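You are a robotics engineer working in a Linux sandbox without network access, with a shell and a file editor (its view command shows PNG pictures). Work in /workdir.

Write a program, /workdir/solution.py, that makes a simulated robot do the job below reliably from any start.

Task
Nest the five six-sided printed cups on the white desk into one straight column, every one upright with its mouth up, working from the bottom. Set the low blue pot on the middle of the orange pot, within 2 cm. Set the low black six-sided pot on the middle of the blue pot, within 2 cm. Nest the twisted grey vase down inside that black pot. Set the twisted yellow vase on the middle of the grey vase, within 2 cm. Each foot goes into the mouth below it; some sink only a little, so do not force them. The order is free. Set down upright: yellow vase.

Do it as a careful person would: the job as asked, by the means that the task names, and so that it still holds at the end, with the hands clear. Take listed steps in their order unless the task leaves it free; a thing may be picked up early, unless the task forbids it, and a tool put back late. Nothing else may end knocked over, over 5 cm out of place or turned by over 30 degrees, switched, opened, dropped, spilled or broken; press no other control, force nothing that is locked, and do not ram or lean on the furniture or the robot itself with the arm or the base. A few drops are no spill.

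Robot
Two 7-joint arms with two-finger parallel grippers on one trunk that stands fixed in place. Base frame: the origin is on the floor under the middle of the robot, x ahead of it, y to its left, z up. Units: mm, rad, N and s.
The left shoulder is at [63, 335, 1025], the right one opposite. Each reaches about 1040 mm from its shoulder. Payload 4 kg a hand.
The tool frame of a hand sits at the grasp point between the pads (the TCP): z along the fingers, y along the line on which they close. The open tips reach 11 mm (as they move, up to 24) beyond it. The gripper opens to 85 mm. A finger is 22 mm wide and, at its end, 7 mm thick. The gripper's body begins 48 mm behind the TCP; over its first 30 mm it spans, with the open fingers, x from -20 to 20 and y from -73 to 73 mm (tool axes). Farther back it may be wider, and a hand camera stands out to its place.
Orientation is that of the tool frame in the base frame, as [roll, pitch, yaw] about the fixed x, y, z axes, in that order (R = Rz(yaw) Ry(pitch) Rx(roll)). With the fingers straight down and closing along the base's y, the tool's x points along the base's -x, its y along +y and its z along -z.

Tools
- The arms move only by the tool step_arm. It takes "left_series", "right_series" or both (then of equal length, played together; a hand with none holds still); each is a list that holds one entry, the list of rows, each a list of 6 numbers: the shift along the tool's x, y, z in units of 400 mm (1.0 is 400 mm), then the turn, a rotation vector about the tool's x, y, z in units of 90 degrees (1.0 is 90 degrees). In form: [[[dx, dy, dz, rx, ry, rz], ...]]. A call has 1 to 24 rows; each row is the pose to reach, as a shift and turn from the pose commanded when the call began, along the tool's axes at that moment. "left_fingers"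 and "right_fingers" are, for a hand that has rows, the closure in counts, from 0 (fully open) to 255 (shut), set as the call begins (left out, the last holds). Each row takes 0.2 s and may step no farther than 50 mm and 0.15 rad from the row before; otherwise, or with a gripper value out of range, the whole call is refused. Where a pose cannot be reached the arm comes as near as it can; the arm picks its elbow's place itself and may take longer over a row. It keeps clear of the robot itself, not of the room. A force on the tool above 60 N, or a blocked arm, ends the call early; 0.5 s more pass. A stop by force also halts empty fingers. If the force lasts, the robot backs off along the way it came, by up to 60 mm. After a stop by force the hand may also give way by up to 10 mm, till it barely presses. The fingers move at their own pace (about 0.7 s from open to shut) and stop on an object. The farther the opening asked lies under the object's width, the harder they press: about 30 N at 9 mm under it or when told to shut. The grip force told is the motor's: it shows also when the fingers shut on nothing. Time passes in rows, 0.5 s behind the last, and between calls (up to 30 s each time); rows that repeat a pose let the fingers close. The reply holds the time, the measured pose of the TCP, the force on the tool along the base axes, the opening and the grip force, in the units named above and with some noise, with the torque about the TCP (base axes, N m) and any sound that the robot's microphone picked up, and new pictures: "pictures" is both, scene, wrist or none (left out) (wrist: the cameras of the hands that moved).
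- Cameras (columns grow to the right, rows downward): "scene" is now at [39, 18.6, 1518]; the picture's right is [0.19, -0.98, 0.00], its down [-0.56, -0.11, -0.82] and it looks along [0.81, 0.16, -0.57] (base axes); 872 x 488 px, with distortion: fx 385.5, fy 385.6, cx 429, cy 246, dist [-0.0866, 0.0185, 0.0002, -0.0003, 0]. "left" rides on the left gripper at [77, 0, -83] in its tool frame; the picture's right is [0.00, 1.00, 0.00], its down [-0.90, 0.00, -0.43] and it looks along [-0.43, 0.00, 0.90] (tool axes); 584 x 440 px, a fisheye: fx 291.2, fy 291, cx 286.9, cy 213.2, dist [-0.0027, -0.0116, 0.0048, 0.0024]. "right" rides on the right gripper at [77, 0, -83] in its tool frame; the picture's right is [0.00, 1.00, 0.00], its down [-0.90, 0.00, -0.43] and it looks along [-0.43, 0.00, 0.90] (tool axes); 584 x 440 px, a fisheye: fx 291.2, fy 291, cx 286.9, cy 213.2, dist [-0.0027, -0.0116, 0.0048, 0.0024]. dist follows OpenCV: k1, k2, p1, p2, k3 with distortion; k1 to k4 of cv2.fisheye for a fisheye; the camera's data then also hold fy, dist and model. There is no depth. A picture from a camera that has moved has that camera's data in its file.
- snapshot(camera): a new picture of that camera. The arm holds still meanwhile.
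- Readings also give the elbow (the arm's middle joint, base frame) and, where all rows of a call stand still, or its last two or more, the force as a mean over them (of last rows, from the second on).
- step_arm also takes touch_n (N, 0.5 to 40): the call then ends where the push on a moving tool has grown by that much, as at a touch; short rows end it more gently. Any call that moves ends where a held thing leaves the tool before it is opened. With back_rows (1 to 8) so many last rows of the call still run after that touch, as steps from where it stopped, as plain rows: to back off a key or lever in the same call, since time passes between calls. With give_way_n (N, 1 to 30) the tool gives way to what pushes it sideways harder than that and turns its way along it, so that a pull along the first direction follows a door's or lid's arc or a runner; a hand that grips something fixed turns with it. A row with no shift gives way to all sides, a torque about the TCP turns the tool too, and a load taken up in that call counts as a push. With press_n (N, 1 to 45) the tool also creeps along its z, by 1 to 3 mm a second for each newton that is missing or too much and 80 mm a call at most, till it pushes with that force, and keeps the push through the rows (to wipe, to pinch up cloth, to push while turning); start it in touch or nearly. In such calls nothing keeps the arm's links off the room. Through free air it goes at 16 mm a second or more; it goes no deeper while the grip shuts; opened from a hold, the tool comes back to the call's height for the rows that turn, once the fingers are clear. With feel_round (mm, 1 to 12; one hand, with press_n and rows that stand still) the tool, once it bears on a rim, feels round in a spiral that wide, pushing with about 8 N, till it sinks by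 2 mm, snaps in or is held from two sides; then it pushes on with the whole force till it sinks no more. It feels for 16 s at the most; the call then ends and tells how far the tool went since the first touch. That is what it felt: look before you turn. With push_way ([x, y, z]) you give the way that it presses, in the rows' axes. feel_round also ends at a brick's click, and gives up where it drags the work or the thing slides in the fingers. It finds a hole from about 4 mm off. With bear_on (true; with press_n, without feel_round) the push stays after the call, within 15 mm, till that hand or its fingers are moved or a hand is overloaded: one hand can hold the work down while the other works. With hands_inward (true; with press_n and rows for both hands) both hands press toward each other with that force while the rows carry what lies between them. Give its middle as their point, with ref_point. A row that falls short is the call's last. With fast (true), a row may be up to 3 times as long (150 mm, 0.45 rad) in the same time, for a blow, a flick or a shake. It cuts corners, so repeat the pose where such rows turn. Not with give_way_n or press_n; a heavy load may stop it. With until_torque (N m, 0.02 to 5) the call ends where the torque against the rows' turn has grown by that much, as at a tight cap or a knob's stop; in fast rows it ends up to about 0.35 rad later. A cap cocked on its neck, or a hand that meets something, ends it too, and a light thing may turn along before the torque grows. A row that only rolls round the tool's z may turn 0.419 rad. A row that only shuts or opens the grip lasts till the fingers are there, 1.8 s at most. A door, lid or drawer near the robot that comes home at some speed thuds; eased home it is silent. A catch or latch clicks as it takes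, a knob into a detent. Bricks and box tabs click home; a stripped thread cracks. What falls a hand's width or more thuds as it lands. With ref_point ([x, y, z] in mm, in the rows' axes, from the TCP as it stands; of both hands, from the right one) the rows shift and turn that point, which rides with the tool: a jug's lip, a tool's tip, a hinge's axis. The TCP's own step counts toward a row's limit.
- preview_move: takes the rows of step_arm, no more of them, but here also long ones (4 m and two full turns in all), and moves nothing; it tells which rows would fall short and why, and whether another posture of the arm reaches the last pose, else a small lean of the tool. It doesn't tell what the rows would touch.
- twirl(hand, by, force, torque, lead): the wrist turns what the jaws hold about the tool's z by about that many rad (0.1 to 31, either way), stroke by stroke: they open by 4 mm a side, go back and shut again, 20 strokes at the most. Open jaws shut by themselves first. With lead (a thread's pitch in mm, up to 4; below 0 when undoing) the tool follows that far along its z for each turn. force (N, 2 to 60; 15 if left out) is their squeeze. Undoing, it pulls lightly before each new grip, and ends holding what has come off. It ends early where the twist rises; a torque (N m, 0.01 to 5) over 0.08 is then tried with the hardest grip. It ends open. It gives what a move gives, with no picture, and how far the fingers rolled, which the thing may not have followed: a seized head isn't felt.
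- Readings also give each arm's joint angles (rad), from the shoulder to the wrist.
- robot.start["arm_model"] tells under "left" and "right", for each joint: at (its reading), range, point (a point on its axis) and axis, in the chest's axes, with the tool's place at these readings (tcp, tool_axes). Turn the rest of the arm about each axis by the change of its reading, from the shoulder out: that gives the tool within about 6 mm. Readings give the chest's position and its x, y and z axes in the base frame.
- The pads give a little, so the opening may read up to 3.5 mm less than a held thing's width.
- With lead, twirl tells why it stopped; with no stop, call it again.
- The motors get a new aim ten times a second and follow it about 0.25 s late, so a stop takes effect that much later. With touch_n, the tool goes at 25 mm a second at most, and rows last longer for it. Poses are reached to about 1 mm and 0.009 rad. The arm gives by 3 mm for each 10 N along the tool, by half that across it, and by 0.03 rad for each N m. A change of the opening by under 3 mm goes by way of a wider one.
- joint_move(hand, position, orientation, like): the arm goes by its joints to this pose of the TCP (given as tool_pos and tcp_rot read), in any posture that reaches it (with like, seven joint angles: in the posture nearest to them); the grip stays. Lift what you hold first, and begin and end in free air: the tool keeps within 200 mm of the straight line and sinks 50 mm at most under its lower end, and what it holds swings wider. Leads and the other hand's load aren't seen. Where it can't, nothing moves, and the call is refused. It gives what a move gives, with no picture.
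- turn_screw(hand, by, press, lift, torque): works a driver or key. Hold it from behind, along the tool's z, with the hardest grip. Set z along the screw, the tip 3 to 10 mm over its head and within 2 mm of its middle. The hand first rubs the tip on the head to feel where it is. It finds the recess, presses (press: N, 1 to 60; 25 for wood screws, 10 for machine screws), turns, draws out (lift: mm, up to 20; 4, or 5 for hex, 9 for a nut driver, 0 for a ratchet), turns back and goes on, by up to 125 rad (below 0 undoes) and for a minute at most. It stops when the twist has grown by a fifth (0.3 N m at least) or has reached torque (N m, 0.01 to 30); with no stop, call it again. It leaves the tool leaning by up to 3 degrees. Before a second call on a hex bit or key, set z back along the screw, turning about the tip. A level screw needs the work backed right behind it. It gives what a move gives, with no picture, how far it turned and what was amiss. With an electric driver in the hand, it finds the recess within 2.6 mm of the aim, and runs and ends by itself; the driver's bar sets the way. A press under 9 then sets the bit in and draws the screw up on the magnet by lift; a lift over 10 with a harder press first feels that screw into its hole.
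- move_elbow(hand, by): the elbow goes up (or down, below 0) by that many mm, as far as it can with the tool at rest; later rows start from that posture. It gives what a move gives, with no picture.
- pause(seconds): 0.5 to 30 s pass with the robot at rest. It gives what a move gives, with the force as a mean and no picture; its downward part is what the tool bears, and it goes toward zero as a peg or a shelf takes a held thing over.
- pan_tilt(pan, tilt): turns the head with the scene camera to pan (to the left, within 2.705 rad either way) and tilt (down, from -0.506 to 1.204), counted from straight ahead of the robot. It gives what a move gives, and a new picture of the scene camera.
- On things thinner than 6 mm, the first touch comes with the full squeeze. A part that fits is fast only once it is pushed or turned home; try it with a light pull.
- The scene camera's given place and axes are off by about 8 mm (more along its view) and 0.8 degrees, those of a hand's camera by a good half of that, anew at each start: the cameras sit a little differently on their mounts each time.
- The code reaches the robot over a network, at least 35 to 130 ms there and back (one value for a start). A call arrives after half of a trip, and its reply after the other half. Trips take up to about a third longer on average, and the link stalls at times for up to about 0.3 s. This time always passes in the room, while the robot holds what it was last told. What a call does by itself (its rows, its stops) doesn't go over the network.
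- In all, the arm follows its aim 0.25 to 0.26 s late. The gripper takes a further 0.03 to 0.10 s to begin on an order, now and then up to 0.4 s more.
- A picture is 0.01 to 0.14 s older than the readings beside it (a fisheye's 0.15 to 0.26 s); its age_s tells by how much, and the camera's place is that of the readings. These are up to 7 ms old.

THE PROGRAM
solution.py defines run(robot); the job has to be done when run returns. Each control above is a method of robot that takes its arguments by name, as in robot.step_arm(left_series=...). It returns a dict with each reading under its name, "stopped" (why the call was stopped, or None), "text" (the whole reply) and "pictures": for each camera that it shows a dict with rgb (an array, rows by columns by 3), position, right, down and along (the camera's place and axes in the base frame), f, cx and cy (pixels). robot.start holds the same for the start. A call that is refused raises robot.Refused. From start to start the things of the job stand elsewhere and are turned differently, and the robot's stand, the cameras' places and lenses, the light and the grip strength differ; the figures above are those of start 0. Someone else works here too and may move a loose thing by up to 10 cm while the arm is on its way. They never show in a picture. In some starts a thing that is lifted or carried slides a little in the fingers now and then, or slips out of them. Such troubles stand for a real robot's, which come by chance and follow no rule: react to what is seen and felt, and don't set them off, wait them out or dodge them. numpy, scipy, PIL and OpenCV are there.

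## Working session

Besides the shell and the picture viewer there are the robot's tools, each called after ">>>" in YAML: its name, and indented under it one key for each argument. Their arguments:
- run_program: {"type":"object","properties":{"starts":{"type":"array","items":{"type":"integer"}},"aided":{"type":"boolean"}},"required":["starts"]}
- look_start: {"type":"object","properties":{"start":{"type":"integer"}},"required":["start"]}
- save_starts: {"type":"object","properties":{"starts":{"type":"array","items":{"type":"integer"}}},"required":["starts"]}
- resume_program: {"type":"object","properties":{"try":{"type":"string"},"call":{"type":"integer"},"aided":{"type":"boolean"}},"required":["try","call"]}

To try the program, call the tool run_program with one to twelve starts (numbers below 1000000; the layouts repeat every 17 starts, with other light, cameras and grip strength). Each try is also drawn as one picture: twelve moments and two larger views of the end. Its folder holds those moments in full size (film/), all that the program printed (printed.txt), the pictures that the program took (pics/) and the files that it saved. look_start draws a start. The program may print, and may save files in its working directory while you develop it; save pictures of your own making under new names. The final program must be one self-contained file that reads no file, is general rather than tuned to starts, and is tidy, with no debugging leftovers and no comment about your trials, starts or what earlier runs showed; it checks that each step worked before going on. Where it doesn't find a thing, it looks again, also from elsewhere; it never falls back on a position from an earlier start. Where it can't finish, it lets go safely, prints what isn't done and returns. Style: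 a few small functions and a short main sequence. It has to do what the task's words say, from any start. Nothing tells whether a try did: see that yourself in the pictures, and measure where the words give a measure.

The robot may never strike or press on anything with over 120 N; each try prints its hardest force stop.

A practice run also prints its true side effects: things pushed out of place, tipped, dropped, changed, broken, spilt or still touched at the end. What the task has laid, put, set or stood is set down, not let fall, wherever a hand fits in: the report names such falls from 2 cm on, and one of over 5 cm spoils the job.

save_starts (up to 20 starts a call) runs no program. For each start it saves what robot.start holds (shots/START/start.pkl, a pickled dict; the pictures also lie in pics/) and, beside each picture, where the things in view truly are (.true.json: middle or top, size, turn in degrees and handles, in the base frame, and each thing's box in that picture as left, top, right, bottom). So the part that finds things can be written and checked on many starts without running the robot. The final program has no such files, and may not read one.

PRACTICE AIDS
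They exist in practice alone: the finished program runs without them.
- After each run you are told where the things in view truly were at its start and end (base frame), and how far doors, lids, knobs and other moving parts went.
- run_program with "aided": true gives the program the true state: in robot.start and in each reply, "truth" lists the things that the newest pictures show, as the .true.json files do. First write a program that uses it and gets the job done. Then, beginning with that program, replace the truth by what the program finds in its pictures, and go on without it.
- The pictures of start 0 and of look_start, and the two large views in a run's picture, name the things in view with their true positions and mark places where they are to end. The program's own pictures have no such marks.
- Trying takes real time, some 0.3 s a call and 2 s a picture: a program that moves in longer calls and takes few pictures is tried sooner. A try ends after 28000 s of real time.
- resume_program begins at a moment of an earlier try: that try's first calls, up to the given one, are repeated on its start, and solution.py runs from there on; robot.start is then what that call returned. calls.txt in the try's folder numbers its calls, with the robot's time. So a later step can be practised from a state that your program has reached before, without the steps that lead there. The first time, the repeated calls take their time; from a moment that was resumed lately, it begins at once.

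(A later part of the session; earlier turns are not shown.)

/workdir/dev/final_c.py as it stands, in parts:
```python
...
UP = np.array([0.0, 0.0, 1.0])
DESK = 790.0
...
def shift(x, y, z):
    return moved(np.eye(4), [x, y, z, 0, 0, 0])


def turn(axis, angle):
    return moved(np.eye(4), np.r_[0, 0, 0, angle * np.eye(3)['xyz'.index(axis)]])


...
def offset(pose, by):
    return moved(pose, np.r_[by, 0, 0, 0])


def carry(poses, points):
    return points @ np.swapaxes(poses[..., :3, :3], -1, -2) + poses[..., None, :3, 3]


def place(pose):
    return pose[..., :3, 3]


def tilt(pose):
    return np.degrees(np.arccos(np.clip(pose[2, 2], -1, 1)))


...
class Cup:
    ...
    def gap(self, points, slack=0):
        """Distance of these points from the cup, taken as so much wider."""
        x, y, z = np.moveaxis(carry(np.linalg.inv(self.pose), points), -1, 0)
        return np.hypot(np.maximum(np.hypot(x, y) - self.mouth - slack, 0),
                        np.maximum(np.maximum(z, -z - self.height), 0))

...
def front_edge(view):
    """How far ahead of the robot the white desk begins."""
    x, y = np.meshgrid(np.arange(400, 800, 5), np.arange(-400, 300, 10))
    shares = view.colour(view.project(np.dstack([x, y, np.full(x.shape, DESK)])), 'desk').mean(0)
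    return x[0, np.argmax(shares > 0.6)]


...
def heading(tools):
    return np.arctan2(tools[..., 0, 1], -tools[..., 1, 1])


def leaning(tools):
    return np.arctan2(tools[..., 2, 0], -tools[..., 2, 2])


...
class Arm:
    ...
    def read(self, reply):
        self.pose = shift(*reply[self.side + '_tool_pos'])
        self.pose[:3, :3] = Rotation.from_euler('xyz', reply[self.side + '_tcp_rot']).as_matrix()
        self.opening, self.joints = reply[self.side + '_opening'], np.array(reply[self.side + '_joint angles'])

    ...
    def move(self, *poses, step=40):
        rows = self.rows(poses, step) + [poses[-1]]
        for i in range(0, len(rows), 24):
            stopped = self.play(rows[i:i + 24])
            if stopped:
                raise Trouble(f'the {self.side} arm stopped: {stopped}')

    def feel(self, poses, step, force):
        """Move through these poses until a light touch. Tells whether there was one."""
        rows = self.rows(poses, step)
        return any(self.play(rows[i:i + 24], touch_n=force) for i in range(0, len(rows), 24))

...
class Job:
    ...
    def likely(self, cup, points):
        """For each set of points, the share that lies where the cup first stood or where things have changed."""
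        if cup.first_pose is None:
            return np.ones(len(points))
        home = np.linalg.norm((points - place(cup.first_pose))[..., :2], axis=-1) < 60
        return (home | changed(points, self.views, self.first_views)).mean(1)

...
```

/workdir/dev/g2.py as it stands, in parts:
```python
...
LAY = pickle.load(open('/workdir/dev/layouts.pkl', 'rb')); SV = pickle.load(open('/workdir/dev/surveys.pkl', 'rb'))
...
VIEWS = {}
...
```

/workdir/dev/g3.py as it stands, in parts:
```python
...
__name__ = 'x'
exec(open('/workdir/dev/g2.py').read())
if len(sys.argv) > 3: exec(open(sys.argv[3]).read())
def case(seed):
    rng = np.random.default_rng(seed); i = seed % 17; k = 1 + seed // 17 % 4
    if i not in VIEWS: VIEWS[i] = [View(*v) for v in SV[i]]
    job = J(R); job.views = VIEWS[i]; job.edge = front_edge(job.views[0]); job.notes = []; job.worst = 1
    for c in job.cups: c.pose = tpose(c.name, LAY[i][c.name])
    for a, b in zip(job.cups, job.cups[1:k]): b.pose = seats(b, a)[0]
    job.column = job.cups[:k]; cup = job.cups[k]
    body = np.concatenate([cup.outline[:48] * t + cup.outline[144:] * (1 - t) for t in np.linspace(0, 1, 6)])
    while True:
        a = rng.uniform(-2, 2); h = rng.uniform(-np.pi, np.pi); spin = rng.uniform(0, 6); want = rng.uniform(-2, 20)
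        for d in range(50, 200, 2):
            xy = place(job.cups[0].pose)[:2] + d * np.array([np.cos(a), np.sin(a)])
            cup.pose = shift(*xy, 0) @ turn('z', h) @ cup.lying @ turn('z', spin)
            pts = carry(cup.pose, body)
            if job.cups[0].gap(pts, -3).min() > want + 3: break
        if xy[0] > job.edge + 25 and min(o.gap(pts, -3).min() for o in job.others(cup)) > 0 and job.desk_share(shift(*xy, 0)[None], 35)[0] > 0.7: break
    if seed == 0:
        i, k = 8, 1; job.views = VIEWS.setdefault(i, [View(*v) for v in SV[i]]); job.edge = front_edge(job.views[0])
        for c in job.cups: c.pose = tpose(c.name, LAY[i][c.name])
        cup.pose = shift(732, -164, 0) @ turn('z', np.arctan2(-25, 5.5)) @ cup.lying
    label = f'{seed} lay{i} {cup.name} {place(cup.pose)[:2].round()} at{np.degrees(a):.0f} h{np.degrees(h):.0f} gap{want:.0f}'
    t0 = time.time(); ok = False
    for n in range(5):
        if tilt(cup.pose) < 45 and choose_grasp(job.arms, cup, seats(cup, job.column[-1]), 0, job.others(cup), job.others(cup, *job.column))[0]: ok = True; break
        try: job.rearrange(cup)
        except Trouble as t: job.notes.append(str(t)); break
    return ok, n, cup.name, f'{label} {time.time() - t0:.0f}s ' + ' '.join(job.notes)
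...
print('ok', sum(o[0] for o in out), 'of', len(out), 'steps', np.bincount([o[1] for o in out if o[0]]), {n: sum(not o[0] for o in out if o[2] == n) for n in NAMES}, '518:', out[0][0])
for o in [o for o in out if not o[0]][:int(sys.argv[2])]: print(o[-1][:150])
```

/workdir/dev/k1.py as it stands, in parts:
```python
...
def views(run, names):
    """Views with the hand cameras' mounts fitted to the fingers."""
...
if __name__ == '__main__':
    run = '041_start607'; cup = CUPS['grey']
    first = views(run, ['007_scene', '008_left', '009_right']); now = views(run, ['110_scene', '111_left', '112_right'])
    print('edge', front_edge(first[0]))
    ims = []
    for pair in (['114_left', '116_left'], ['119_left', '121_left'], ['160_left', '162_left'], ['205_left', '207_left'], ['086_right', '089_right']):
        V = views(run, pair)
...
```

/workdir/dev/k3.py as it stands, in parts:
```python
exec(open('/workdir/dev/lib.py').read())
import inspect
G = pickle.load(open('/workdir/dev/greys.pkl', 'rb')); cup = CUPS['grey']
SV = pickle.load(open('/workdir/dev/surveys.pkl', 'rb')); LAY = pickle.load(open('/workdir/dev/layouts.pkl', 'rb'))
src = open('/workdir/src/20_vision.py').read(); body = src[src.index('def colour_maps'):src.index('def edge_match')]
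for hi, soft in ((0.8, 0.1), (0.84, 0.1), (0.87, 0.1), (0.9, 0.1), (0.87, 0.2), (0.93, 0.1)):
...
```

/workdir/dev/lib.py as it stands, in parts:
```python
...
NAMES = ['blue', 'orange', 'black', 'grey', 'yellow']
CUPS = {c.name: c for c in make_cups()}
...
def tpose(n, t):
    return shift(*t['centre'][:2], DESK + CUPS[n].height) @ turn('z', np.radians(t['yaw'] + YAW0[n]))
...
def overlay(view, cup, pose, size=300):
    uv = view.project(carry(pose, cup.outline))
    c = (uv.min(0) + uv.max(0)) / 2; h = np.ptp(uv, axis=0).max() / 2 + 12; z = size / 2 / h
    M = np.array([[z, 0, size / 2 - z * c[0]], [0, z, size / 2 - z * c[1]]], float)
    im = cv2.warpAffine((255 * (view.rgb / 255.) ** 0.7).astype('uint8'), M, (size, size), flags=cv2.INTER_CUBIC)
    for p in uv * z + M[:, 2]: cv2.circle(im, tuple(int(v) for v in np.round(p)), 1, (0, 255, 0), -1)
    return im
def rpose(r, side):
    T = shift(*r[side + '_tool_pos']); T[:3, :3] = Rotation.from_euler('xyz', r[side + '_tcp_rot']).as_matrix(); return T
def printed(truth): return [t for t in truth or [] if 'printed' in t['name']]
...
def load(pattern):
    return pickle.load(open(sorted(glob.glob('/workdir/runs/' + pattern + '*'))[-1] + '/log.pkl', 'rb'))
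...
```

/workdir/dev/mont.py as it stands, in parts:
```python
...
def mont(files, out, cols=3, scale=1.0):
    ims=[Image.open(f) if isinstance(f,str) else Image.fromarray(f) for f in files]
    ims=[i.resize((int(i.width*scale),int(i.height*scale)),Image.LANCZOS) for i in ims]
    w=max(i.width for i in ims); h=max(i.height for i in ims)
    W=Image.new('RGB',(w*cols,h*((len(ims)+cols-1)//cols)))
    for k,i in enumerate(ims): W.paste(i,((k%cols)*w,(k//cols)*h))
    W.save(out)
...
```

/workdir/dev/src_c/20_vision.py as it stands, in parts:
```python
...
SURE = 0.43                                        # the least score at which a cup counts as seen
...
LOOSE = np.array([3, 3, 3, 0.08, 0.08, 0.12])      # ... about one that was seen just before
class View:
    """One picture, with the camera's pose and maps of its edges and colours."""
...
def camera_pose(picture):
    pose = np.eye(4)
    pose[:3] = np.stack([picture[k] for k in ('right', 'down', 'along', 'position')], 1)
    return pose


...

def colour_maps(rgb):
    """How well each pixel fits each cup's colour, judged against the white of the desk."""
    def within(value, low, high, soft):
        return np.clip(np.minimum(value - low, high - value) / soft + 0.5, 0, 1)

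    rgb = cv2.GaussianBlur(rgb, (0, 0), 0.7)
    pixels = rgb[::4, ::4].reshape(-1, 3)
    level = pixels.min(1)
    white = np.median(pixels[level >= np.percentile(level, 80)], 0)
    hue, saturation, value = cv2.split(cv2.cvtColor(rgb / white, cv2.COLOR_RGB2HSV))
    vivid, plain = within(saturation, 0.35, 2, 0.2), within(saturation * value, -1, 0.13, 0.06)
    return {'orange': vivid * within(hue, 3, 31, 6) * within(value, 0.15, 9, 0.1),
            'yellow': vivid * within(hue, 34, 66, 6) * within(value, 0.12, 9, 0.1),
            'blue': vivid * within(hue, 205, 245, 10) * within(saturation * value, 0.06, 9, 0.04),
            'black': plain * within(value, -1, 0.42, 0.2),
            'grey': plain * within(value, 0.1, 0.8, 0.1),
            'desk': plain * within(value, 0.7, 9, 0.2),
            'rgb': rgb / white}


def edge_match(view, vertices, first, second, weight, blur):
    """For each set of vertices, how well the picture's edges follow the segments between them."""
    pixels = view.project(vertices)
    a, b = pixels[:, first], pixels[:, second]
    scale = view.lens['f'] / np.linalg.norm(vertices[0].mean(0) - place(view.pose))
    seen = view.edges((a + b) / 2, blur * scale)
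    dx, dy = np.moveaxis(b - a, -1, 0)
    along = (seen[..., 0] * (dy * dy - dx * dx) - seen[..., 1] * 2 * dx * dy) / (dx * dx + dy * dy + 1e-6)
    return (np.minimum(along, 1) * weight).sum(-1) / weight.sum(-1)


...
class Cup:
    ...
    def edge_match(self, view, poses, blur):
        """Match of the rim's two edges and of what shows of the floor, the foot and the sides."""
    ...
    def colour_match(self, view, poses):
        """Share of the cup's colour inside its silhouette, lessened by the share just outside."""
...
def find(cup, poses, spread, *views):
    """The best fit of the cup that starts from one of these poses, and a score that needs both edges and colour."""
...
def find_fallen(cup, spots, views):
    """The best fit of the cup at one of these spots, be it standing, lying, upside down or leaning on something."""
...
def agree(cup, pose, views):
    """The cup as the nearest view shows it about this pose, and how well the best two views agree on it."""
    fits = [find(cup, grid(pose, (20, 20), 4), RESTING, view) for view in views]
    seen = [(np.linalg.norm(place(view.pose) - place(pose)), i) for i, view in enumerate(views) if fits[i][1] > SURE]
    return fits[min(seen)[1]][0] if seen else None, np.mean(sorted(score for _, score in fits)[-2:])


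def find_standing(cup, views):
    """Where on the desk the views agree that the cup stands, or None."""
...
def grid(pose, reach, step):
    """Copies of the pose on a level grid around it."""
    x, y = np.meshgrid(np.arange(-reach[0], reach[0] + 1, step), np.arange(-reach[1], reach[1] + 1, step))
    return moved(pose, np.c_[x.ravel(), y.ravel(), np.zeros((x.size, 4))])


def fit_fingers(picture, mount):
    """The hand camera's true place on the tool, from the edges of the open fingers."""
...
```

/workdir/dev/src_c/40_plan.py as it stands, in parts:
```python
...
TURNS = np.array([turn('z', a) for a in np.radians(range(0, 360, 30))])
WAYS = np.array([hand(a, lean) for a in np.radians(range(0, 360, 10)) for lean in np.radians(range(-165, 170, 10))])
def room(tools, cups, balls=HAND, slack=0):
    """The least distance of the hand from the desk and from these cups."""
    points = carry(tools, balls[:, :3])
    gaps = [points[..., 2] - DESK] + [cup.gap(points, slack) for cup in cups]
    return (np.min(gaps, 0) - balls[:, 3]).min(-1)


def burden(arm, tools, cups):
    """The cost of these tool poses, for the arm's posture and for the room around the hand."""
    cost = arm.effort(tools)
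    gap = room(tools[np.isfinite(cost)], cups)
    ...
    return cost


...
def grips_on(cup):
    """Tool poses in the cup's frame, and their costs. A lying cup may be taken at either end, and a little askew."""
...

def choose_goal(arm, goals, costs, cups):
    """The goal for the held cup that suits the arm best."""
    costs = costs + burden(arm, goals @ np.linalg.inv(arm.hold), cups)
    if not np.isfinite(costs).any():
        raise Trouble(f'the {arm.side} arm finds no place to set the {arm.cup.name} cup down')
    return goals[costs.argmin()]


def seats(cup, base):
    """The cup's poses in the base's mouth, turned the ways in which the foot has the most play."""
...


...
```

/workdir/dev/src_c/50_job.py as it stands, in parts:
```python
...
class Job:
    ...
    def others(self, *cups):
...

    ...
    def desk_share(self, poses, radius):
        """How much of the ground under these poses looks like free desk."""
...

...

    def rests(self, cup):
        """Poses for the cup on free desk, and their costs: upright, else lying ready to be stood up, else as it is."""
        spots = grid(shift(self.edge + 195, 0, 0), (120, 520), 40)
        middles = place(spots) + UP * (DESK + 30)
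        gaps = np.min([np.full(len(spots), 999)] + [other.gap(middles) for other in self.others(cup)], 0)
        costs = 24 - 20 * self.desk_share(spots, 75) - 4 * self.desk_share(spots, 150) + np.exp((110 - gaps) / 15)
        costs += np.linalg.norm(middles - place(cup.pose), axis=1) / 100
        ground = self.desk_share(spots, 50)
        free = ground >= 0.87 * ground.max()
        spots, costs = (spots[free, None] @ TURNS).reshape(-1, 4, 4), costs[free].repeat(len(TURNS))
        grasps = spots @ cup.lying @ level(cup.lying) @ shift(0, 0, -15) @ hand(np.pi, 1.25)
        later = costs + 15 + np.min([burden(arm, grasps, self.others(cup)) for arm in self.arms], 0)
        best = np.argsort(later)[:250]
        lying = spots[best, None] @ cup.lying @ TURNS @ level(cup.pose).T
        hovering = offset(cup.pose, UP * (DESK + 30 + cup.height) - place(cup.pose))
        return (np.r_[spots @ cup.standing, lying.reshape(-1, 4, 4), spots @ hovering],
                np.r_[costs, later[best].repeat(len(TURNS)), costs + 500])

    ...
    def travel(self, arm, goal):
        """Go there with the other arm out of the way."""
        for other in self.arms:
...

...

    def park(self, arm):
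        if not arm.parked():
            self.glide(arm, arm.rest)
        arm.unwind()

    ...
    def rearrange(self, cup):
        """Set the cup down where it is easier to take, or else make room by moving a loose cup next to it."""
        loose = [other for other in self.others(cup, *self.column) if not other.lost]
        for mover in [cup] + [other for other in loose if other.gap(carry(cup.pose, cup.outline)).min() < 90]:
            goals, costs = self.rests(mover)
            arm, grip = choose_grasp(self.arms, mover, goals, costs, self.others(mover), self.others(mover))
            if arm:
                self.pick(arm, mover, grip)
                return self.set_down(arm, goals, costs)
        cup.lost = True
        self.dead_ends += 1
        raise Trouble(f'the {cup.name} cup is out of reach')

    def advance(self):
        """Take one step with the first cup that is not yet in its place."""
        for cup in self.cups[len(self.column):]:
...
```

```bash
cd /workdir && cat > dev/k4.py <<'E'
__name__ = 'x'
exec(open('/workdir/dev/k1.py').read())
cv2.setNumThreads(1)
src = open('/workdir/src/20_vision.py').read(); body = src[src.index('def colour_maps'):src.index('def edge_match')]
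run = '041_start607'; cup = CUPS['grey']
for hi in map(float, sys.argv[1:]):
    exec(body.replace("within(value, 0.1, 0.8, 0.1)", f"within(value, 0.1, {hi}, 0.1)"))
    job = Job.__new__(Job); job.first_views = views(run, ['007_scene', '008_left', '009_right']); job.views = views(run, ['110_scene', '111_left', '112_right'])
    cup.first_pose = shift(735, 376, 0)
    for pair in (['114_left', '116_left'], ['119_left', '121_left'], ['123_left', '126_left'], ['128_left', '130_left'], ['160_left', '162_left'], ['164_left', '167_left'], ['205_left', '207_left'], ['209_left', '211_left']):
        V = views(run, pair); res = []
        for k in range(2):
            spots = grid(shift(680 + 3 * k, 250 - 4 * k, 0), (200, 200), 8); spots = spots[job.likely(cup, carry(spots, UP[None] * (DESK + 30))) > 0]
            pose, score = find_fallen(cup, spots, V)
            res.append('none' if pose is None else f"{score:.2f} {place(pose).round()} t{tilt(pose):.0f} e{np.mean([cup.edge_match(v, pose[None], 1.2)[0] for v in V]):.2f} c{np.mean([cup.colour_match(v, pose[None])[0] for v in V]):.2f} sh{job.likely(cup, carry(pose[None], cup.outline * 0.8))[0]:.2f}")
        print(hi, pair[0], ' | '.join(res), flush=True)
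E
(timeout 560 python3 dev/k4.py 0.8 0.84 > /tmp/a.txt &  timeout 560 python3 dev/k4.py 0.87 0.91 > /tmp/b.txt; wait); cat /tmp/a.txt /tmp/b.txt
```

```text
0.8 114_left 0.36 [675. 223. 820.] t86 e0.62 c0.23 sh0.99 | 0.27 [612. 186. 808.] t101 e0.37 c0.36 sh0.90
0.8 119_left 0.30 [676. 224. 824.] t84 e0.53 c0.22 sh1.00 | 0.34 [676. 224. 822.] t85 e0.53 c0.29 sh0.99
0.8 123_left 0.46 [677. 222. 824.] t84 e0.55 c0.44 sh0.97 | 0.37 [678. 225. 824.] t79 e0.39 c0.56 sh0.98
0.8 128_left 0.36 [674. 224. 824.] t81 e0.42 c0.46 sh1.00 | 0.34 [677. 224. 824.] t80 e0.41 c0.45 sh1.00
0.8 160_left 0.33 [616. 186. 807.] t106 e0.39 c0.46 sh0.92 | 0.31 [677. 225. 824.] t81 e0.45 c0.33 sh0.91
0.8 164_left 0.33 [676. 224. 824.] t83 e0.57 c0.23 sh1.00 | 0.33 [676. 224. 824.] t83 e0.57 c0.23 sh1.00
0.8 205_left 0.38 [676. 224. 824.] t84 e0.57 c0.30 sh1.00 | 0.34 [674. 229. 824.] t85 e0.45 c0.38 sh1.00
0.8 209_left 0.33 [676. 225. 824.] t83 e0.58 c0.23 sh0.99 | 0.33 [676. 225. 824.] t83 e0.57 c0.24 sh0.99
0.84 114_left 0.48 [675. 223. 818.] t88 e0.62 c0.38 sh0.99 | 0.42 [674. 224. 818.] t88 e0.54 c0.41 sh0.98
0.84 119_left 0.37 [676. 224. 824.] t84 e0.52 c0.34 sh1.00 | 0.37 [676. 225. 824.] t83 e0.51 c0.35 sh0.99
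0.84 123_left 0.37 [679. 225. 824.] t79 e0.39 c0.55 sh1.00 | 0.37 [678. 225. 824.] t79 e0.38 c0.55 sh0.99
0.84 128_left 0.41 [676. 224. 824.] t80 e0.41 c0.58 sh1.00 | 0.42 [673. 222. 824.] t84 e0.42 c0.65 sh0.96
0.84 160_left 0.48 [676. 223. 820.] t86 e0.63 c0.39 sh1.00 | 0.46 [675. 223. 820.] t86 e0.62 c0.37 sh0.99
0.84 164_left 0.44 [676. 224. 822.] t84 e0.58 c0.39 sh1.00 | 0.45 [676. 224. 822.] t84 e0.58 c0.40 sh1.00
0.84 205_left 0.49 [676. 223. 824.] t84 e0.62 c0.41 sh1.00 | 0.45 [676. 224. 822.] t85 e0.57 c0.41 sh1.00
0.84 209_left 0.41 [676. 224. 824.] t83 e0.58 c0.34 sh1.00 | 0.44 [677. 224. 824.] t82 e0.59 c0.37 sh1.00
0.87 114_left 0.54 [675. 223. 818.] t88 e0.62 c0.48 sh0.99 | 0.47 [677. 222. 824.] t82 e0.57 c0.44 sh1.00
0.87 119_left 0.44 [677. 224. 824.] t83 e0.53 c0.44 sh1.00 | 0.44 [676. 224. 824.] t84 e0.52 c0.45 sh1.00
0.87 123_left 0.36 [678. 225. 824.] t79 e0.38 c0.53 sh0.99 | 0.45 [680. 223. 831.] t84 e0.53 c0.47 sh0.72
0.87 128_left 0.41 [676. 224. 824.] t81 e0.41 c0.65 sh1.00 | 0.44 [677. 224. 824.] t76 e0.44 c0.65 sh1.00
0.87 160_left 0.52 [676. 223. 824.] t82 e0.61 c0.46 sh1.00 | 0.52 [675. 223. 817.] t88 e0.61 c0.47 sh0.99
0.87 164_left 0.51 [676. 224. 823.] t84 e0.58 c0.48 sh1.00 | 0.52 [675. 226. 824.] t84 e0.57 c0.50 sh1.00
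0.87 205_left 0.55 [676. 223. 824.] t84 e0.62 c0.50 sh1.00 | 0.55 [676. 223. 824.] t84 e0.62 c0.50 sh1.00
0.87 209_left 0.48 [676. 224. 824.] t83 e0.58 c0.44 sh1.00 | 0.47 [676. 224. 824.] t83 e0.58 c0.43 sh1.00
0.91 114_left 0.54 [677. 222. 824.] t82 e0.57 c0.54 sh1.00 | 0.51 [677. 222. 824.] t83 e0.55 c0.52 sh0.99
0.91 119_left 0.54 [677. 224. 823.] t84 e0.55 c0.57 sh0.99 | 0.53 [676. 224. 824.] t84 e0.54 c0.56 sh0.99
0.91 123_left 0.50 [677. 222. 824.] t84 e0.55 c0.50 sh0.97 | 0.50 [677. 222. 824.] t84 e0.55 c0.50 sh0.97
0.91 128_left 0.43 [674. 223. 824.] t82 e0.43 c0.67 sh0.99 | 0.45 [676. 225. 824.] t77 e0.45 c0.65 sh0.97
0.91 160_left 0.56 [676. 224. 824.] t82 e0.58 c0.55 sh1.00 | 0.59 [676. 224. 824.] t82 e0.61 c0.56 sh1.00
0.91 164_left 0.55 [676. 224. 824.] t83 e0.57 c0.55 sh1.00 | 0.53 [676. 224. 824.] t83 e0.57 c0.52 sh1.00
0.91 205_left 0.63 [677. 223. 824.] t84 e0.63 c0.58 sh1.00 | 0.60 [676. 223. 824.] t84 e0.62 c0.56 sh1.00
0.91 209_left 0.54 [676. 225. 824.] t83 e0.57 c0.53 sh0.99 | 0.56 [677. 224. 824.] t83 e0.59 c0.54 sh1.00
```

```bash
cd /workdir && python3 - <<'E'
from dev.sub import sub
sub('src/20_vision.py', ("within(value, 0.1, 0.8, 0.1)", "within(value, 0.1, 0.9, 0.1)"))
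E
cat > dev/k5.py <<'E'
"""Grey vase: surveys, logged hunts and close looks, for a given brightness limit."""
exec(open('/workdir/dev/lib.py').read())
cv2.setNumThreads(1)
src = open('/workdir/src/20_vision.py').read(); body = src[src.index('def colour_maps'):src.index('def edge_match')]
exec(body.replace("within(value, 0.1, 0.9, 0.1)", f"within(value, 0.1, {sys.argv[1]}, 0.1)"))
cup = CUPS['grey']
if 'survey' in sys.argv:
    S = pickle.load(open('/workdir/dev/firsts.pkl', 'rb')); res = []
    for run, vs, T in S:
        V = [View(*v) for v in vs]; t0 = time.process_time(); pose = find_standing(cup, V); dt = time.process_time() - t0
        e = 999 if pose is None else np.linalg.norm(place(pose)[:2] - T['grey']['centre'][:2]); sc = 0 if pose is None else agree(cup, pose, V)[1]
        res.append((e, sc, dt))
        if e > 12: print('survey', run, round(e), round(sc, 2), flush=True)
    res = np.array(res); print('surveys', len(res), 'err', np.percentile(res[:, 0], [50, 95, 100]), 'score', np.percentile(res[:, 1], [0, 5, 25, 50]), 'time', res[:, 2].mean().round(1), flush=True)
if 'close' in sys.argv:
    G = pickle.load(open('/workdir/dev/greys.pkl', 'rb')); res = []
    for g in G:
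        pose, sc = find(cup, grid(offset(g['pose'], [3, -2, 0]), (16, 16), 4), LOOSE, View(g['pic'], g['vp']))
        res.append((g['lying'], sc, 99 if pose is None else np.linalg.norm(place(pose) - place(g['pose']))))
    res = np.array(res)
    for k in (0, 1): r = res[res[:, 0] == k]; print('close lying', k, len(r), 'score', np.percentile(r[:, 1], [0, 2, 5, 25, 50]), 'below', (r[:, 1] < SURE).sum(), 'off', np.percentile(r[:, 2], [50, 95, 99]), flush=True)
if 'hunts' in sys.argv:
    for f in sorted(glob.glob('/workdir/dev/hunts/*')):
        H = pickle.load(open(f, 'rb'))
        if H['name'] != 'grey': continue
        job = Job.__new__(Job); job.views, job.first_views = [View(*p) for p in H['now']], [View(*p) for p in H['first']]
        cup.first_pose = shift(*H['home'])
        spots = grid(shift(*H['point'][:2], 0), (200, 200), 8); spots = spots[job.likely(cup, carry(spots, UP[None] * (DESK + 30))) > 0]
        pose, s = find_fallen(cup, spots, [View(*p) for p in H['close']]) if len(spots) else (None, 0)
        T = H['true']; inside = T is not None and T['centre'][2] > 700 and np.abs(np.array(T['centre'][:2]) - H['point'][:2]).max() < 200
        err = None if pose is None or T is None else np.linalg.norm(carry(pose, UP[None] * -cup.height / 2)[0] - T['centre']).round()
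        print(f[19:-4], 'IN ' if inside else 'out', f'{s:.2f} e{err}', '' if not s else f'sh{job.likely(cup, carry(pose[None], cup.outline * 0.8))[0]:.2f}', flush=True)
E
cat > dev/k6.py <<'E'
exec(open('/workdir/dev/lib.py').read())
out = []; seen = set()
for f in sorted(glob.glob('/workdir/runs/0[1-4]*/log.pkl')):
    if f.split('start')[1] in seen: continue
    L = pickle.load(open(f, 'rb')); log = L['log']
    s = [j for j, e in enumerate(log) if e['call'] == 'pan_tilt']
    if 'ev' not in L or not s or len(printed(log[s[0]]['reply'].get('truth'))) != 5: continue
    seen.add(f.split('start')[1]); vs = []
    for j in range(s[0], s[0] + 3):
        k, p = list(log[j]['reply']['pictures'].items())[0]
        if k == 'scene': vs.append((p, camera_pose(p))); continue
        m0 = np.linalg.inv(rpose(L['start'], k)) @ camera_pose(L['start']['pictures'][k])
        vs.append((p, camera_pose(p) @ np.linalg.inv(m0) @ fit_fingers(p, m0)[0]))
    out.append((f[14:26], vs, dict(zip(NAMES, printed(log[s[0]]['reply']['truth'])))))
pickle.dump(out, open('/workdir/dev/firsts.pkl', 'wb')); print(len(out))
E
timeout 500 python3 dev/k6.py
```

```text
81
```

```bash
cd /workdir && (timeout 1500 python3 dev/k5.py 0.8 survey close hunts > /tmp/a.txt 2>&1 & timeout 1500 python3 dev/k5.py 0.9 survey close hunts > /tmp/b.txt 2>&1; wait); paste /tmp/a.txt /tmp/b.txt | cut -c1-230
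```

```text
Still running in the background as job /tmp/bash_jobs.1000/5bb9c3b4ccd8 (pid 22427).
```

```bash
cd /workdir; cat /tmp/bash_jobs.1000/5bb9c3b4ccd8/rc 2>/dev/null; paste /tmp/a.txt /tmp/b.txt | cut -c1-230; diff -r src dev/src_c; cmp solution.py dev/final_c.py && echo same
```

```text
0
survey 031_start311 16 0.64	survey 031_start311 16 0.64
surveys 81 err [ 2.93  7.31 16.11] score [0.53 0.56 0.61 0.62] time 2.0	surveys 81 err [ 2.91  7.33 16.11] score [0.53 0.56 0.6  0.62] time 2.0
close lying 0 238 score [0.44 0.61 0.64 0.75 0.81] below 0 off [0.02 2.11 5.44]	close lying 0 238 score [0.44 0.55 0.6  0.72 0.81] below 0 off [0.02 2.08 3.72]
close lying 1 139 score [0.29 0.4  0.52 0.64 0.8 ] below 5 off [ 0.04  4.64 18.2 ]	close lying 1 139 score [0.29 0.38 0.49 0.62 0.79] below 5 off [ 0.05  5.74 19.66]
014_start208_108 IN  0.62 e3.0 sh0.98	014_start208_108 IN  0.62 e3.0 sh0.97
018_start221_072 IN  0.83 e1.0 sh1.00	018_start221_072 IN  0.83 e1.0 sh1.00
020_start242_136 out 0.00 eNone 	020_start242_136 out 0.11 e894.0 sh0.72
020_start242_140 out 0.00 eNone 	020_start242_140 out 0.00 eNone 
020_start242_144 out 0.00 eNone 	020_start242_144 out 0.00 eNone 
020_start242_148 out 0.23 e943.0 sh0.09	020_start242_148 out 0.20 e943.0 sh0.49
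020_start242_152 out 0.36 e981.0 sh0.18	020_start242_152 out 0.39 e988.0 sh0.26
020_start242_166 out 0.14 e856.0 sh0.51	020_start242_166 out 0.17 e936.0 sh0.93
020_start242_170 out 0.17 e873.0 sh0.25	020_start242_170 out 0.22 e870.0 sh0.23
020_start242_174 out 0.21 e862.0 sh0.64	020_start242_174 out 0.26 e867.0 sh0.91
020_start242_179 out 0.39 e909.0 sh0.17	020_start242_179 out 0.40 e909.0 sh0.17
020_start242_190 out 0.22 e858.0 sh0.33	020_start242_190 out 0.32 e893.0 sh0.02
020_start242_204 out 0.17 e863.0 sh0.74	020_start242_204 out 0.31 e890.0 sh0.03
020_start242_219 out 0.26 e856.0 sh0.46	020_start242_219 out 0.24 e875.0 sh0.93
020_start242_234 out 0.05 e930.0 sh0.67	020_start242_234 out 0.12 e901.0 sh0.07
020_start242_238 out 0.14 e939.0 sh0.92	020_start242_238 out 0.17 e902.0 sh0.10
020_start242_242 out 0.18 e859.0 sh0.76	020_start242_242 out 0.20 e863.0 sh0.84
020_start242_247 out 0.54 e913.0 sh0.22	020_start242_247 out 0.53 e911.0 sh0.23
020_start242_258 out 0.19 e857.0 sh0.50	020_start242_258 out 0.16 e873.0 sh0.27
020_start242_266 out 0.15 e874.0 sh0.95	020_start242_266 out 0.30 e893.0 sh0.03
020_start242_270 out 0.17 e873.0 sh0.23	020_start242_270 out 0.23 e873.0 sh0.23
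020_start242_274 out 0.22 e861.0 sh0.61	020_start242_274 out 0.21 e891.0 sh0.01
020_start242_280 out 0.51 e910.0 sh0.17	020_start242_280 out 0.46 e909.0 sh0.16
020_start242_294 out 0.38 e895.0 sh0.02	020_start242_294 out 0.38 e896.0 sh0.02
020_start242_302 out 0.20 e906.0 sh0.03	020_start242_302 out 0.27 e918.0 sh0.01
020_start242_317 out 0.22 e865.0 sh0.93	020_start242_317 out 0.17 e850.0 sh0.52
020_start242_328 out 0.31 e904.0 sh0.01	020_start242_328 out 0.25 e909.0 sh0.01
020_start242_332 out 0.21 e855.0 sh0.61	020_start242_332 out 0.21 e874.0 sh0.27
020_start242_336 out 0.21 e864.0 sh0.59	020_start242_336 out 0.24 e893.0 sh0.00
020_start242_341 out 0.39 e911.0 sh0.20	020_start242_341 out 0.45 e913.0 sh0.20
020_start242_345 out 0.27 e901.0 sh0.45	020_start242_345 out 0.21 e871.0 sh0.67
020_start242_350 out 0.13 e1001.0 sh0.61	020_start242_350 out 0.14 e1001.0 sh0.62
020_start242_358 out 0.21 e987.0 sh0.99	020_start242_358 out 0.20 e988.0 sh0.99
020_start242_372 out 0.17 e1025.0 sh0.44	020_start242_372 out 0.18 e1025.0 sh0.43
020_start242_387 out 0.24 e981.0 sh0.50	020_start242_387 out 0.24 e982.0 sh0.50
020_start242_395 out 0.20 e1013.0 sh0.48	020_start242_395 out 0.28 e994.0 sh0.96
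020_start242_399 out 0.09 e999.0 sh0.50	020_start242_399 out 0.17 e938.0 sh0.86
020_start242_410 out 0.00 eNone 	020_start242_410 out 0.00 eNone 
020_start242_422 out 0.13 e994.0 sh0.56	020_start242_422 out 0.16 e1004.0 sh0.10
020_start242_433 out 0.10 e1004.0 sh0.76	020_start242_433 out 0.18 e1012.0 sh0.26
020_start244_140 IN  0.82 e3.0 sh1.00	020_start244_140 IN  0.82 e3.0 sh1.00
020_start244_179 IN  0.57 e3.0 sh0.96	020_start244_179 IN  0.64 e3.0 sh0.95
020_start245_085 IN  0.71 e2.0 sh0.96	020_start245_085 IN  0.70 e2.0 sh0.94
020_start245_100 out 0.44 e23.0 sh0.67	020_start245_100 out 0.34 e25.0 sh0.94
020_start245_117 IN  0.66 e3.0 sh0.95	020_start245_117 IN  0.70 e2.0 sh0.97
020_start245_132 out 0.36 e35.0 sh0.62	020_start245_132 out 0.33 e37.0 sh0.59
020_start245_137 out 0.66 e2.0 sh0.92	020_start245_137 out 0.65 e2.0 sh0.92
020_start246_093 IN  0.80 e2.0 sh1.00	020_start246_093 IN  0.74 e2.0 sh1.00
032_start261_123 IN  0.70 e3.0 sh0.99	032_start261_123 IN  0.70 e3.0 sh0.99
032_start261_148 IN  0.78 e3.0 sh1.00	032_start261_148 IN  0.78 e3.0 sh1.00
032_start263_132 IN  0.57 e3.0 sh0.86	032_start263_132 IN  0.57 e3.0 sh0.86
032_start264_096 IN  0.79 e2.0 sh1.00	032_start264_096 IN  0.79 e2.0 sh1.00
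032_start268_135 IN  0.82 e2.0 sh0.99	032_start268_135 IN  0.83 e2.0 sh0.99
034_start271_091 IN  0.70 e1.0 sh1.00	034_start271_091 IN  0.65 e3.0 sh1.00
034_start272_137 IN  0.78 e2.0 sh0.98	034_start272_137 IN  0.78 e2.0 sh0.98
034_start272_160 IN  0.74 e1.0 sh0.97	034_start272_160 IN  0.70 e3.0 sh0.96
034_start272_180 IN  0.77 e2.0 sh0.96	034_start272_180 IN  0.77 e2.0 sh0.96
034_start274_135 IN  0.73 e3.0 sh0.98	034_start274_135 IN  0.74 e3.0 sh0.98
034_start274_200 IN  0.54 e1.0 sh1.00	034_start274_200 IN  0.54 e1.0 sh1.00
034_start274_220 out 0.31 e1072.0 sh0.00	034_start274_220 out 0.39 e1063.0 sh0.09
034_start274_224 out 0.28 e1052.0 sh0.09	034_start274_224 out 0.31 e1051.0 sh0.14
034_start274_228 out 0.29 e947.0 sh0.68	034_start274_228 out 0.34 e952.0 sh0.71
034_start274_232 out 0.24 e1066.0 sh0.16	034_start274_232 out 0.19 e1074.0 sh0.29
034_start274_236 out 0.00 eNone 	034_start274_236 out 0.04 e1029.0 sh0.47
034_start274_241 out 0.17 e976.0 sh0.19	034_start274_241 out 0.14 e958.0 sh0.15
034_start274_245 out 0.24 e949.0 sh0.54	034_start274_245 out 0.08 e946.0 sh0.50
034_start274_249 out 0.00 eNone 	034_start274_249 out 0.00 eNone 
034_start274_253 out 0.00 eNone 	034_start274_253 out 0.00 eNone 
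034_start274_261 out 0.48 e1071.0 sh0.19	034_start274_261 out 0.37 e1064.0 sh0.08
034_start274_265 out 0.24 e947.0 sh0.60	034_start274_265 out 0.24 e1053.0 sh0.11
034_start274_269 out 0.36 e942.0 sh0.55	034_start274_269 out 0.38 e948.0 sh0.71
034_start274_273 out 0.22 e1068.0 sh0.16	034_start274_273 out 0.22 e1056.0 sh0.44
034_start274_277 out 0.00 eNone 	034_start274_277 out 0.00 eNone 
034_start274_282 out 0.16 e1071.0 sh0.57	034_start274_282 out 0.18 e1097.0 sh0.35
034_start274_286 out 0.13 e952.0 sh0.74	034_start274_286 out 0.25 e907.0 sh0.00
034_start274_290 out 0.23 e1025.0 sh0.38	034_start274_290 out 0.25 e1024.0 sh0.35
034_start274_294 out 0.00 eNone 	034_start274_294 out 0.00 eNone 
039_start513_079 IN  0.79 e1.0 sh1.00	039_start513_079 IN  0.79 e1.0 sh1.00
039_start518_080 IN  0.60 e4.0 sh1.00	039_start518_080 IN  0.67 e4.0 sh1.00
040_start519_073 IN  0.63 e4.0 sh0.96	040_start519_073 IN  0.69 e3.0 sh0.98
diff -r src/20_vision.py dev/src_c/20_vision.py
85c85
<             'grey': plain * within(value, 0.1, 0.9, 0.1),
---
>             'grey': plain * within(value, 0.1, 0.8, 0.1),
same
```

```bash
cd /workdir && python3 - <<'E'
from dev.sub import sub
sub('src/40_plan.py',
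("def choose_goal(arm, goals, costs, cups):",
'''def choose_stroke(arms, cup, others, place_costs):
    """The arm, its tool's pose with one fingertip behind the cup, and the way that slides the cup into the open."""
    body, (grips, grip_costs) = carry(cup.pose, cup.outline), grips_on(cup)
    middle = shift(*body.mean(0)[:2], DESK + 26)
    best = np.inf, None, None, None
    for way in TURNS[:, :3, 0] @ turn('z', -np.arctan2(cup.pose[1, 2], cup.pose[0, 2]))[:3, :3]:
        gaps = [min(other.gap(body + far * way, -15).min() for other in others) for far in (0, 15, 30, 45, 60)]
        if min(gaps) < min(gaps[0], 20) - 4:
            continue
        grasps = offset(cup.pose, 60 * way) @ grips
        gain = min(100, *(np.min(grip_costs + burden(arm, grasps, others)) for arm in arms))
        gain += place_costs(offset(middle, 60 * way)[None])[0] - 10 * (way @ cup.pose[:3, 2]) ** 2
        behind = offset(middle, way * (np.min((body - place(middle)) @ way) - 22))
        tools = np.concatenate([behind @ WAYS @ shift(0, side, -4) for side in (48, -48)])
        tools = tools[room(tools, [cup]) > 2]
        for arm in arms:
            costs = gain + np.max([burden(arm, shift(*far * way) @ tools, others) for far in (0, 25, 50, 80)], 0)
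            if costs.min(initial=np.inf) < best[0]:
                best = costs.min(), arm, tools[costs.argmin()], 80 * way
    return best[1:]


def choose_goal(arm, goals, costs, cups):'''))
sub('src/50_job.py',
('''    def rests(self, cup):
        """Poses for the cup on free desk, and their costs: upright, else lying ready to be stood up, else as it is."""
        spots = grid(shift(self.edge + 195, 0, 0), (120, 520), 40)
        middles = place(spots) + UP * (DESK + 30)
        gaps = np.min([np.full(len(spots), 999)] + [other.gap(middles) for other in self.others(cup)], 0)
        costs = 24 - 20 * self.desk_share(spots, 75) - 4 * self.desk_share(spots, 150) + np.exp((110 - gaps) / 15)
        costs += np.linalg.norm(middles - place(cup.pose), axis=1) / 100
''','''    def clutter(self, spots):
        """The cost of these places for what is not free desk around them."""
        return 24 - 20 * self.desk_share(spots, 75) - 4 * self.desk_share(spots, 150)

    def rests(self, cup):
        """Poses for the cup on free desk, and their costs: upright, else lying ready to be stood up, else as it is."""
        spots = grid(shift(self.edge + 195, 0, 0), (120, 520), 40)
        middles = place(spots) + UP * (DESK + 30)
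        gaps = np.min([np.full(len(spots), 999)] + [other.gap(middles) for other in self.others(cup)], 0)
        costs = self.clutter(spots) + np.exp((110 - gaps) / 15) + np.linalg.norm(middles - place(cup.pose), axis=1) / 100
'''),
('''    def park(self, arm):''','''    def nudge(self, arm, cup, tool, way):
        """Lower one fingertip behind the cup, push it along the desk, and draw back."""
        arm.tried.append(tool)
        self.travel(arm, offset(tool, UP * 80))
        if not arm.feel([tool], 5, 4):
            arm.feel([offset(tool, way)], 3, 4)
            arm.move(tool, step=15)
            cup.pose = offset(cup.pose, 0.7 * way)
        arm.move(offset(arm.aim, UP * 80), step=15)

    def park(self, arm):'''),
('''        """Set the cup down where it is easier to take, or else make room by moving a loose cup next to it."""''',
 '''        """Set the cup down where it is easier to take; else move a loose cup next to it; else nudge it free."""'''),
('''        cup.lost = True
        self.dead_ends += 1
''','''        cup.lost = True
        arm, tool, way = choose_stroke(self.arms, cup, self.others(cup), self.clutter)
        if arm:
            return self.nudge(arm, cup, tool, way)
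        self.dead_ends += 1
'''))
sub('dev/g2.py', ("def case(seed):", '''    def nudge(self, arm, cup, tool, way):
        arm.tried.append(tool); cup.pose = offset(cup.pose, way * 0.75); cup.lost = False
        mid = carry(cup.pose, UP[None] * -cup.height / 2)[0]
        self.notes.append(f'NUDGE {arm.side[0]} way{np.degrees(np.arctan2(way[1], way[0])):.0f} ax{way @ cup.pose[:3, 2] / 80:.1f} L{np.degrees(leaning(tool)):.0f} h{np.degrees(heading(tool)):.0f} D{mid[0] - self.edge:.0f} sh{self.desk_share(shift(*mid)[None], 50)[0]:.1f};')
def case(seed):'''))
sub('dev/g3.py', ("for o in [o for o in out if not o[0]][:int(sys.argv[2])]: print(o[-1][:150])", "for o in [o for o in out if not o[0] or 'NUDGE' in o[-1]][:int(sys.argv[2])]: print(o[0], o[-1][:190])"),
("    label = f'{seed} lay", """    if seed == 1:
        i, k = 604 % 17, 4; job.views = VIEWS.setdefault(i, [View(*v) for v in SV[i]]); job.edge = front_edge(job.views[0])
        for c in job.cups: c.pose = tpose(c.name, LAY[i][c.name])
        for a_, b in zip(job.cups, job.cups[1:k]): b.pose = seats(b, a_)[0]
        job.column = job.cups[:k]; cup = job.cups[k]; cup.pose = shift(906, -77, 0) @ turn('z', H604) @ cup.lying
    label = f'{seed} lay"""), ("def case(seed):", "H604 = np.radians(float(open('/workdir/dev/h604.txt').read()))\ndef case(seed):"))
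E
cat > /tmp/p604.py <<'E'
__name__ = 'x'
exec(open('/workdir/dev/k1.py').read())
run = '041_start604'; names = [f.split('/')[-1][:-4] for f in sorted(glob.glob(f'/workdir/runs/{run}/pics/*.png'))]
print(names[-22:])
s = max(i for i, n in enumerate(names) if 'scene' in n and i < len(names) - 5)
V = views(run, names[s + 3:s + 5]); cup = CUPS['yellow']
pose, score = find_fallen(cup, grid(shift(900, -80, 0), (100, 100), 8), V)
h = np.degrees(np.arctan2(pose[1, 2], pose[0, 2])); print(score, place(pose), tilt(pose), h); open('/workdir/dev/h604.txt', 'w').write(str(h))
mont([v.rgb.astype('uint8') for v in V] + [overlay(v, cup, pose, 440) for v in V], '/workdir/pics/a.png', 2)
E
python3 /tmp/p604.py
```

```text
['114_scene', '115_left', '116_right', '118_right', '120_right', '122_right', '125_right', '129_left', '131_left', '133_scene', '134_left', '135_right', '137_right', '139_right', '142_scene', '143_left', '144_right', '146_right', '148_right', '151_scene', '152_left', '153_right']
0.6458513678953659 [ 947.3  -111.28  823.67] 85.91373703707941 -40.64633925253597
```

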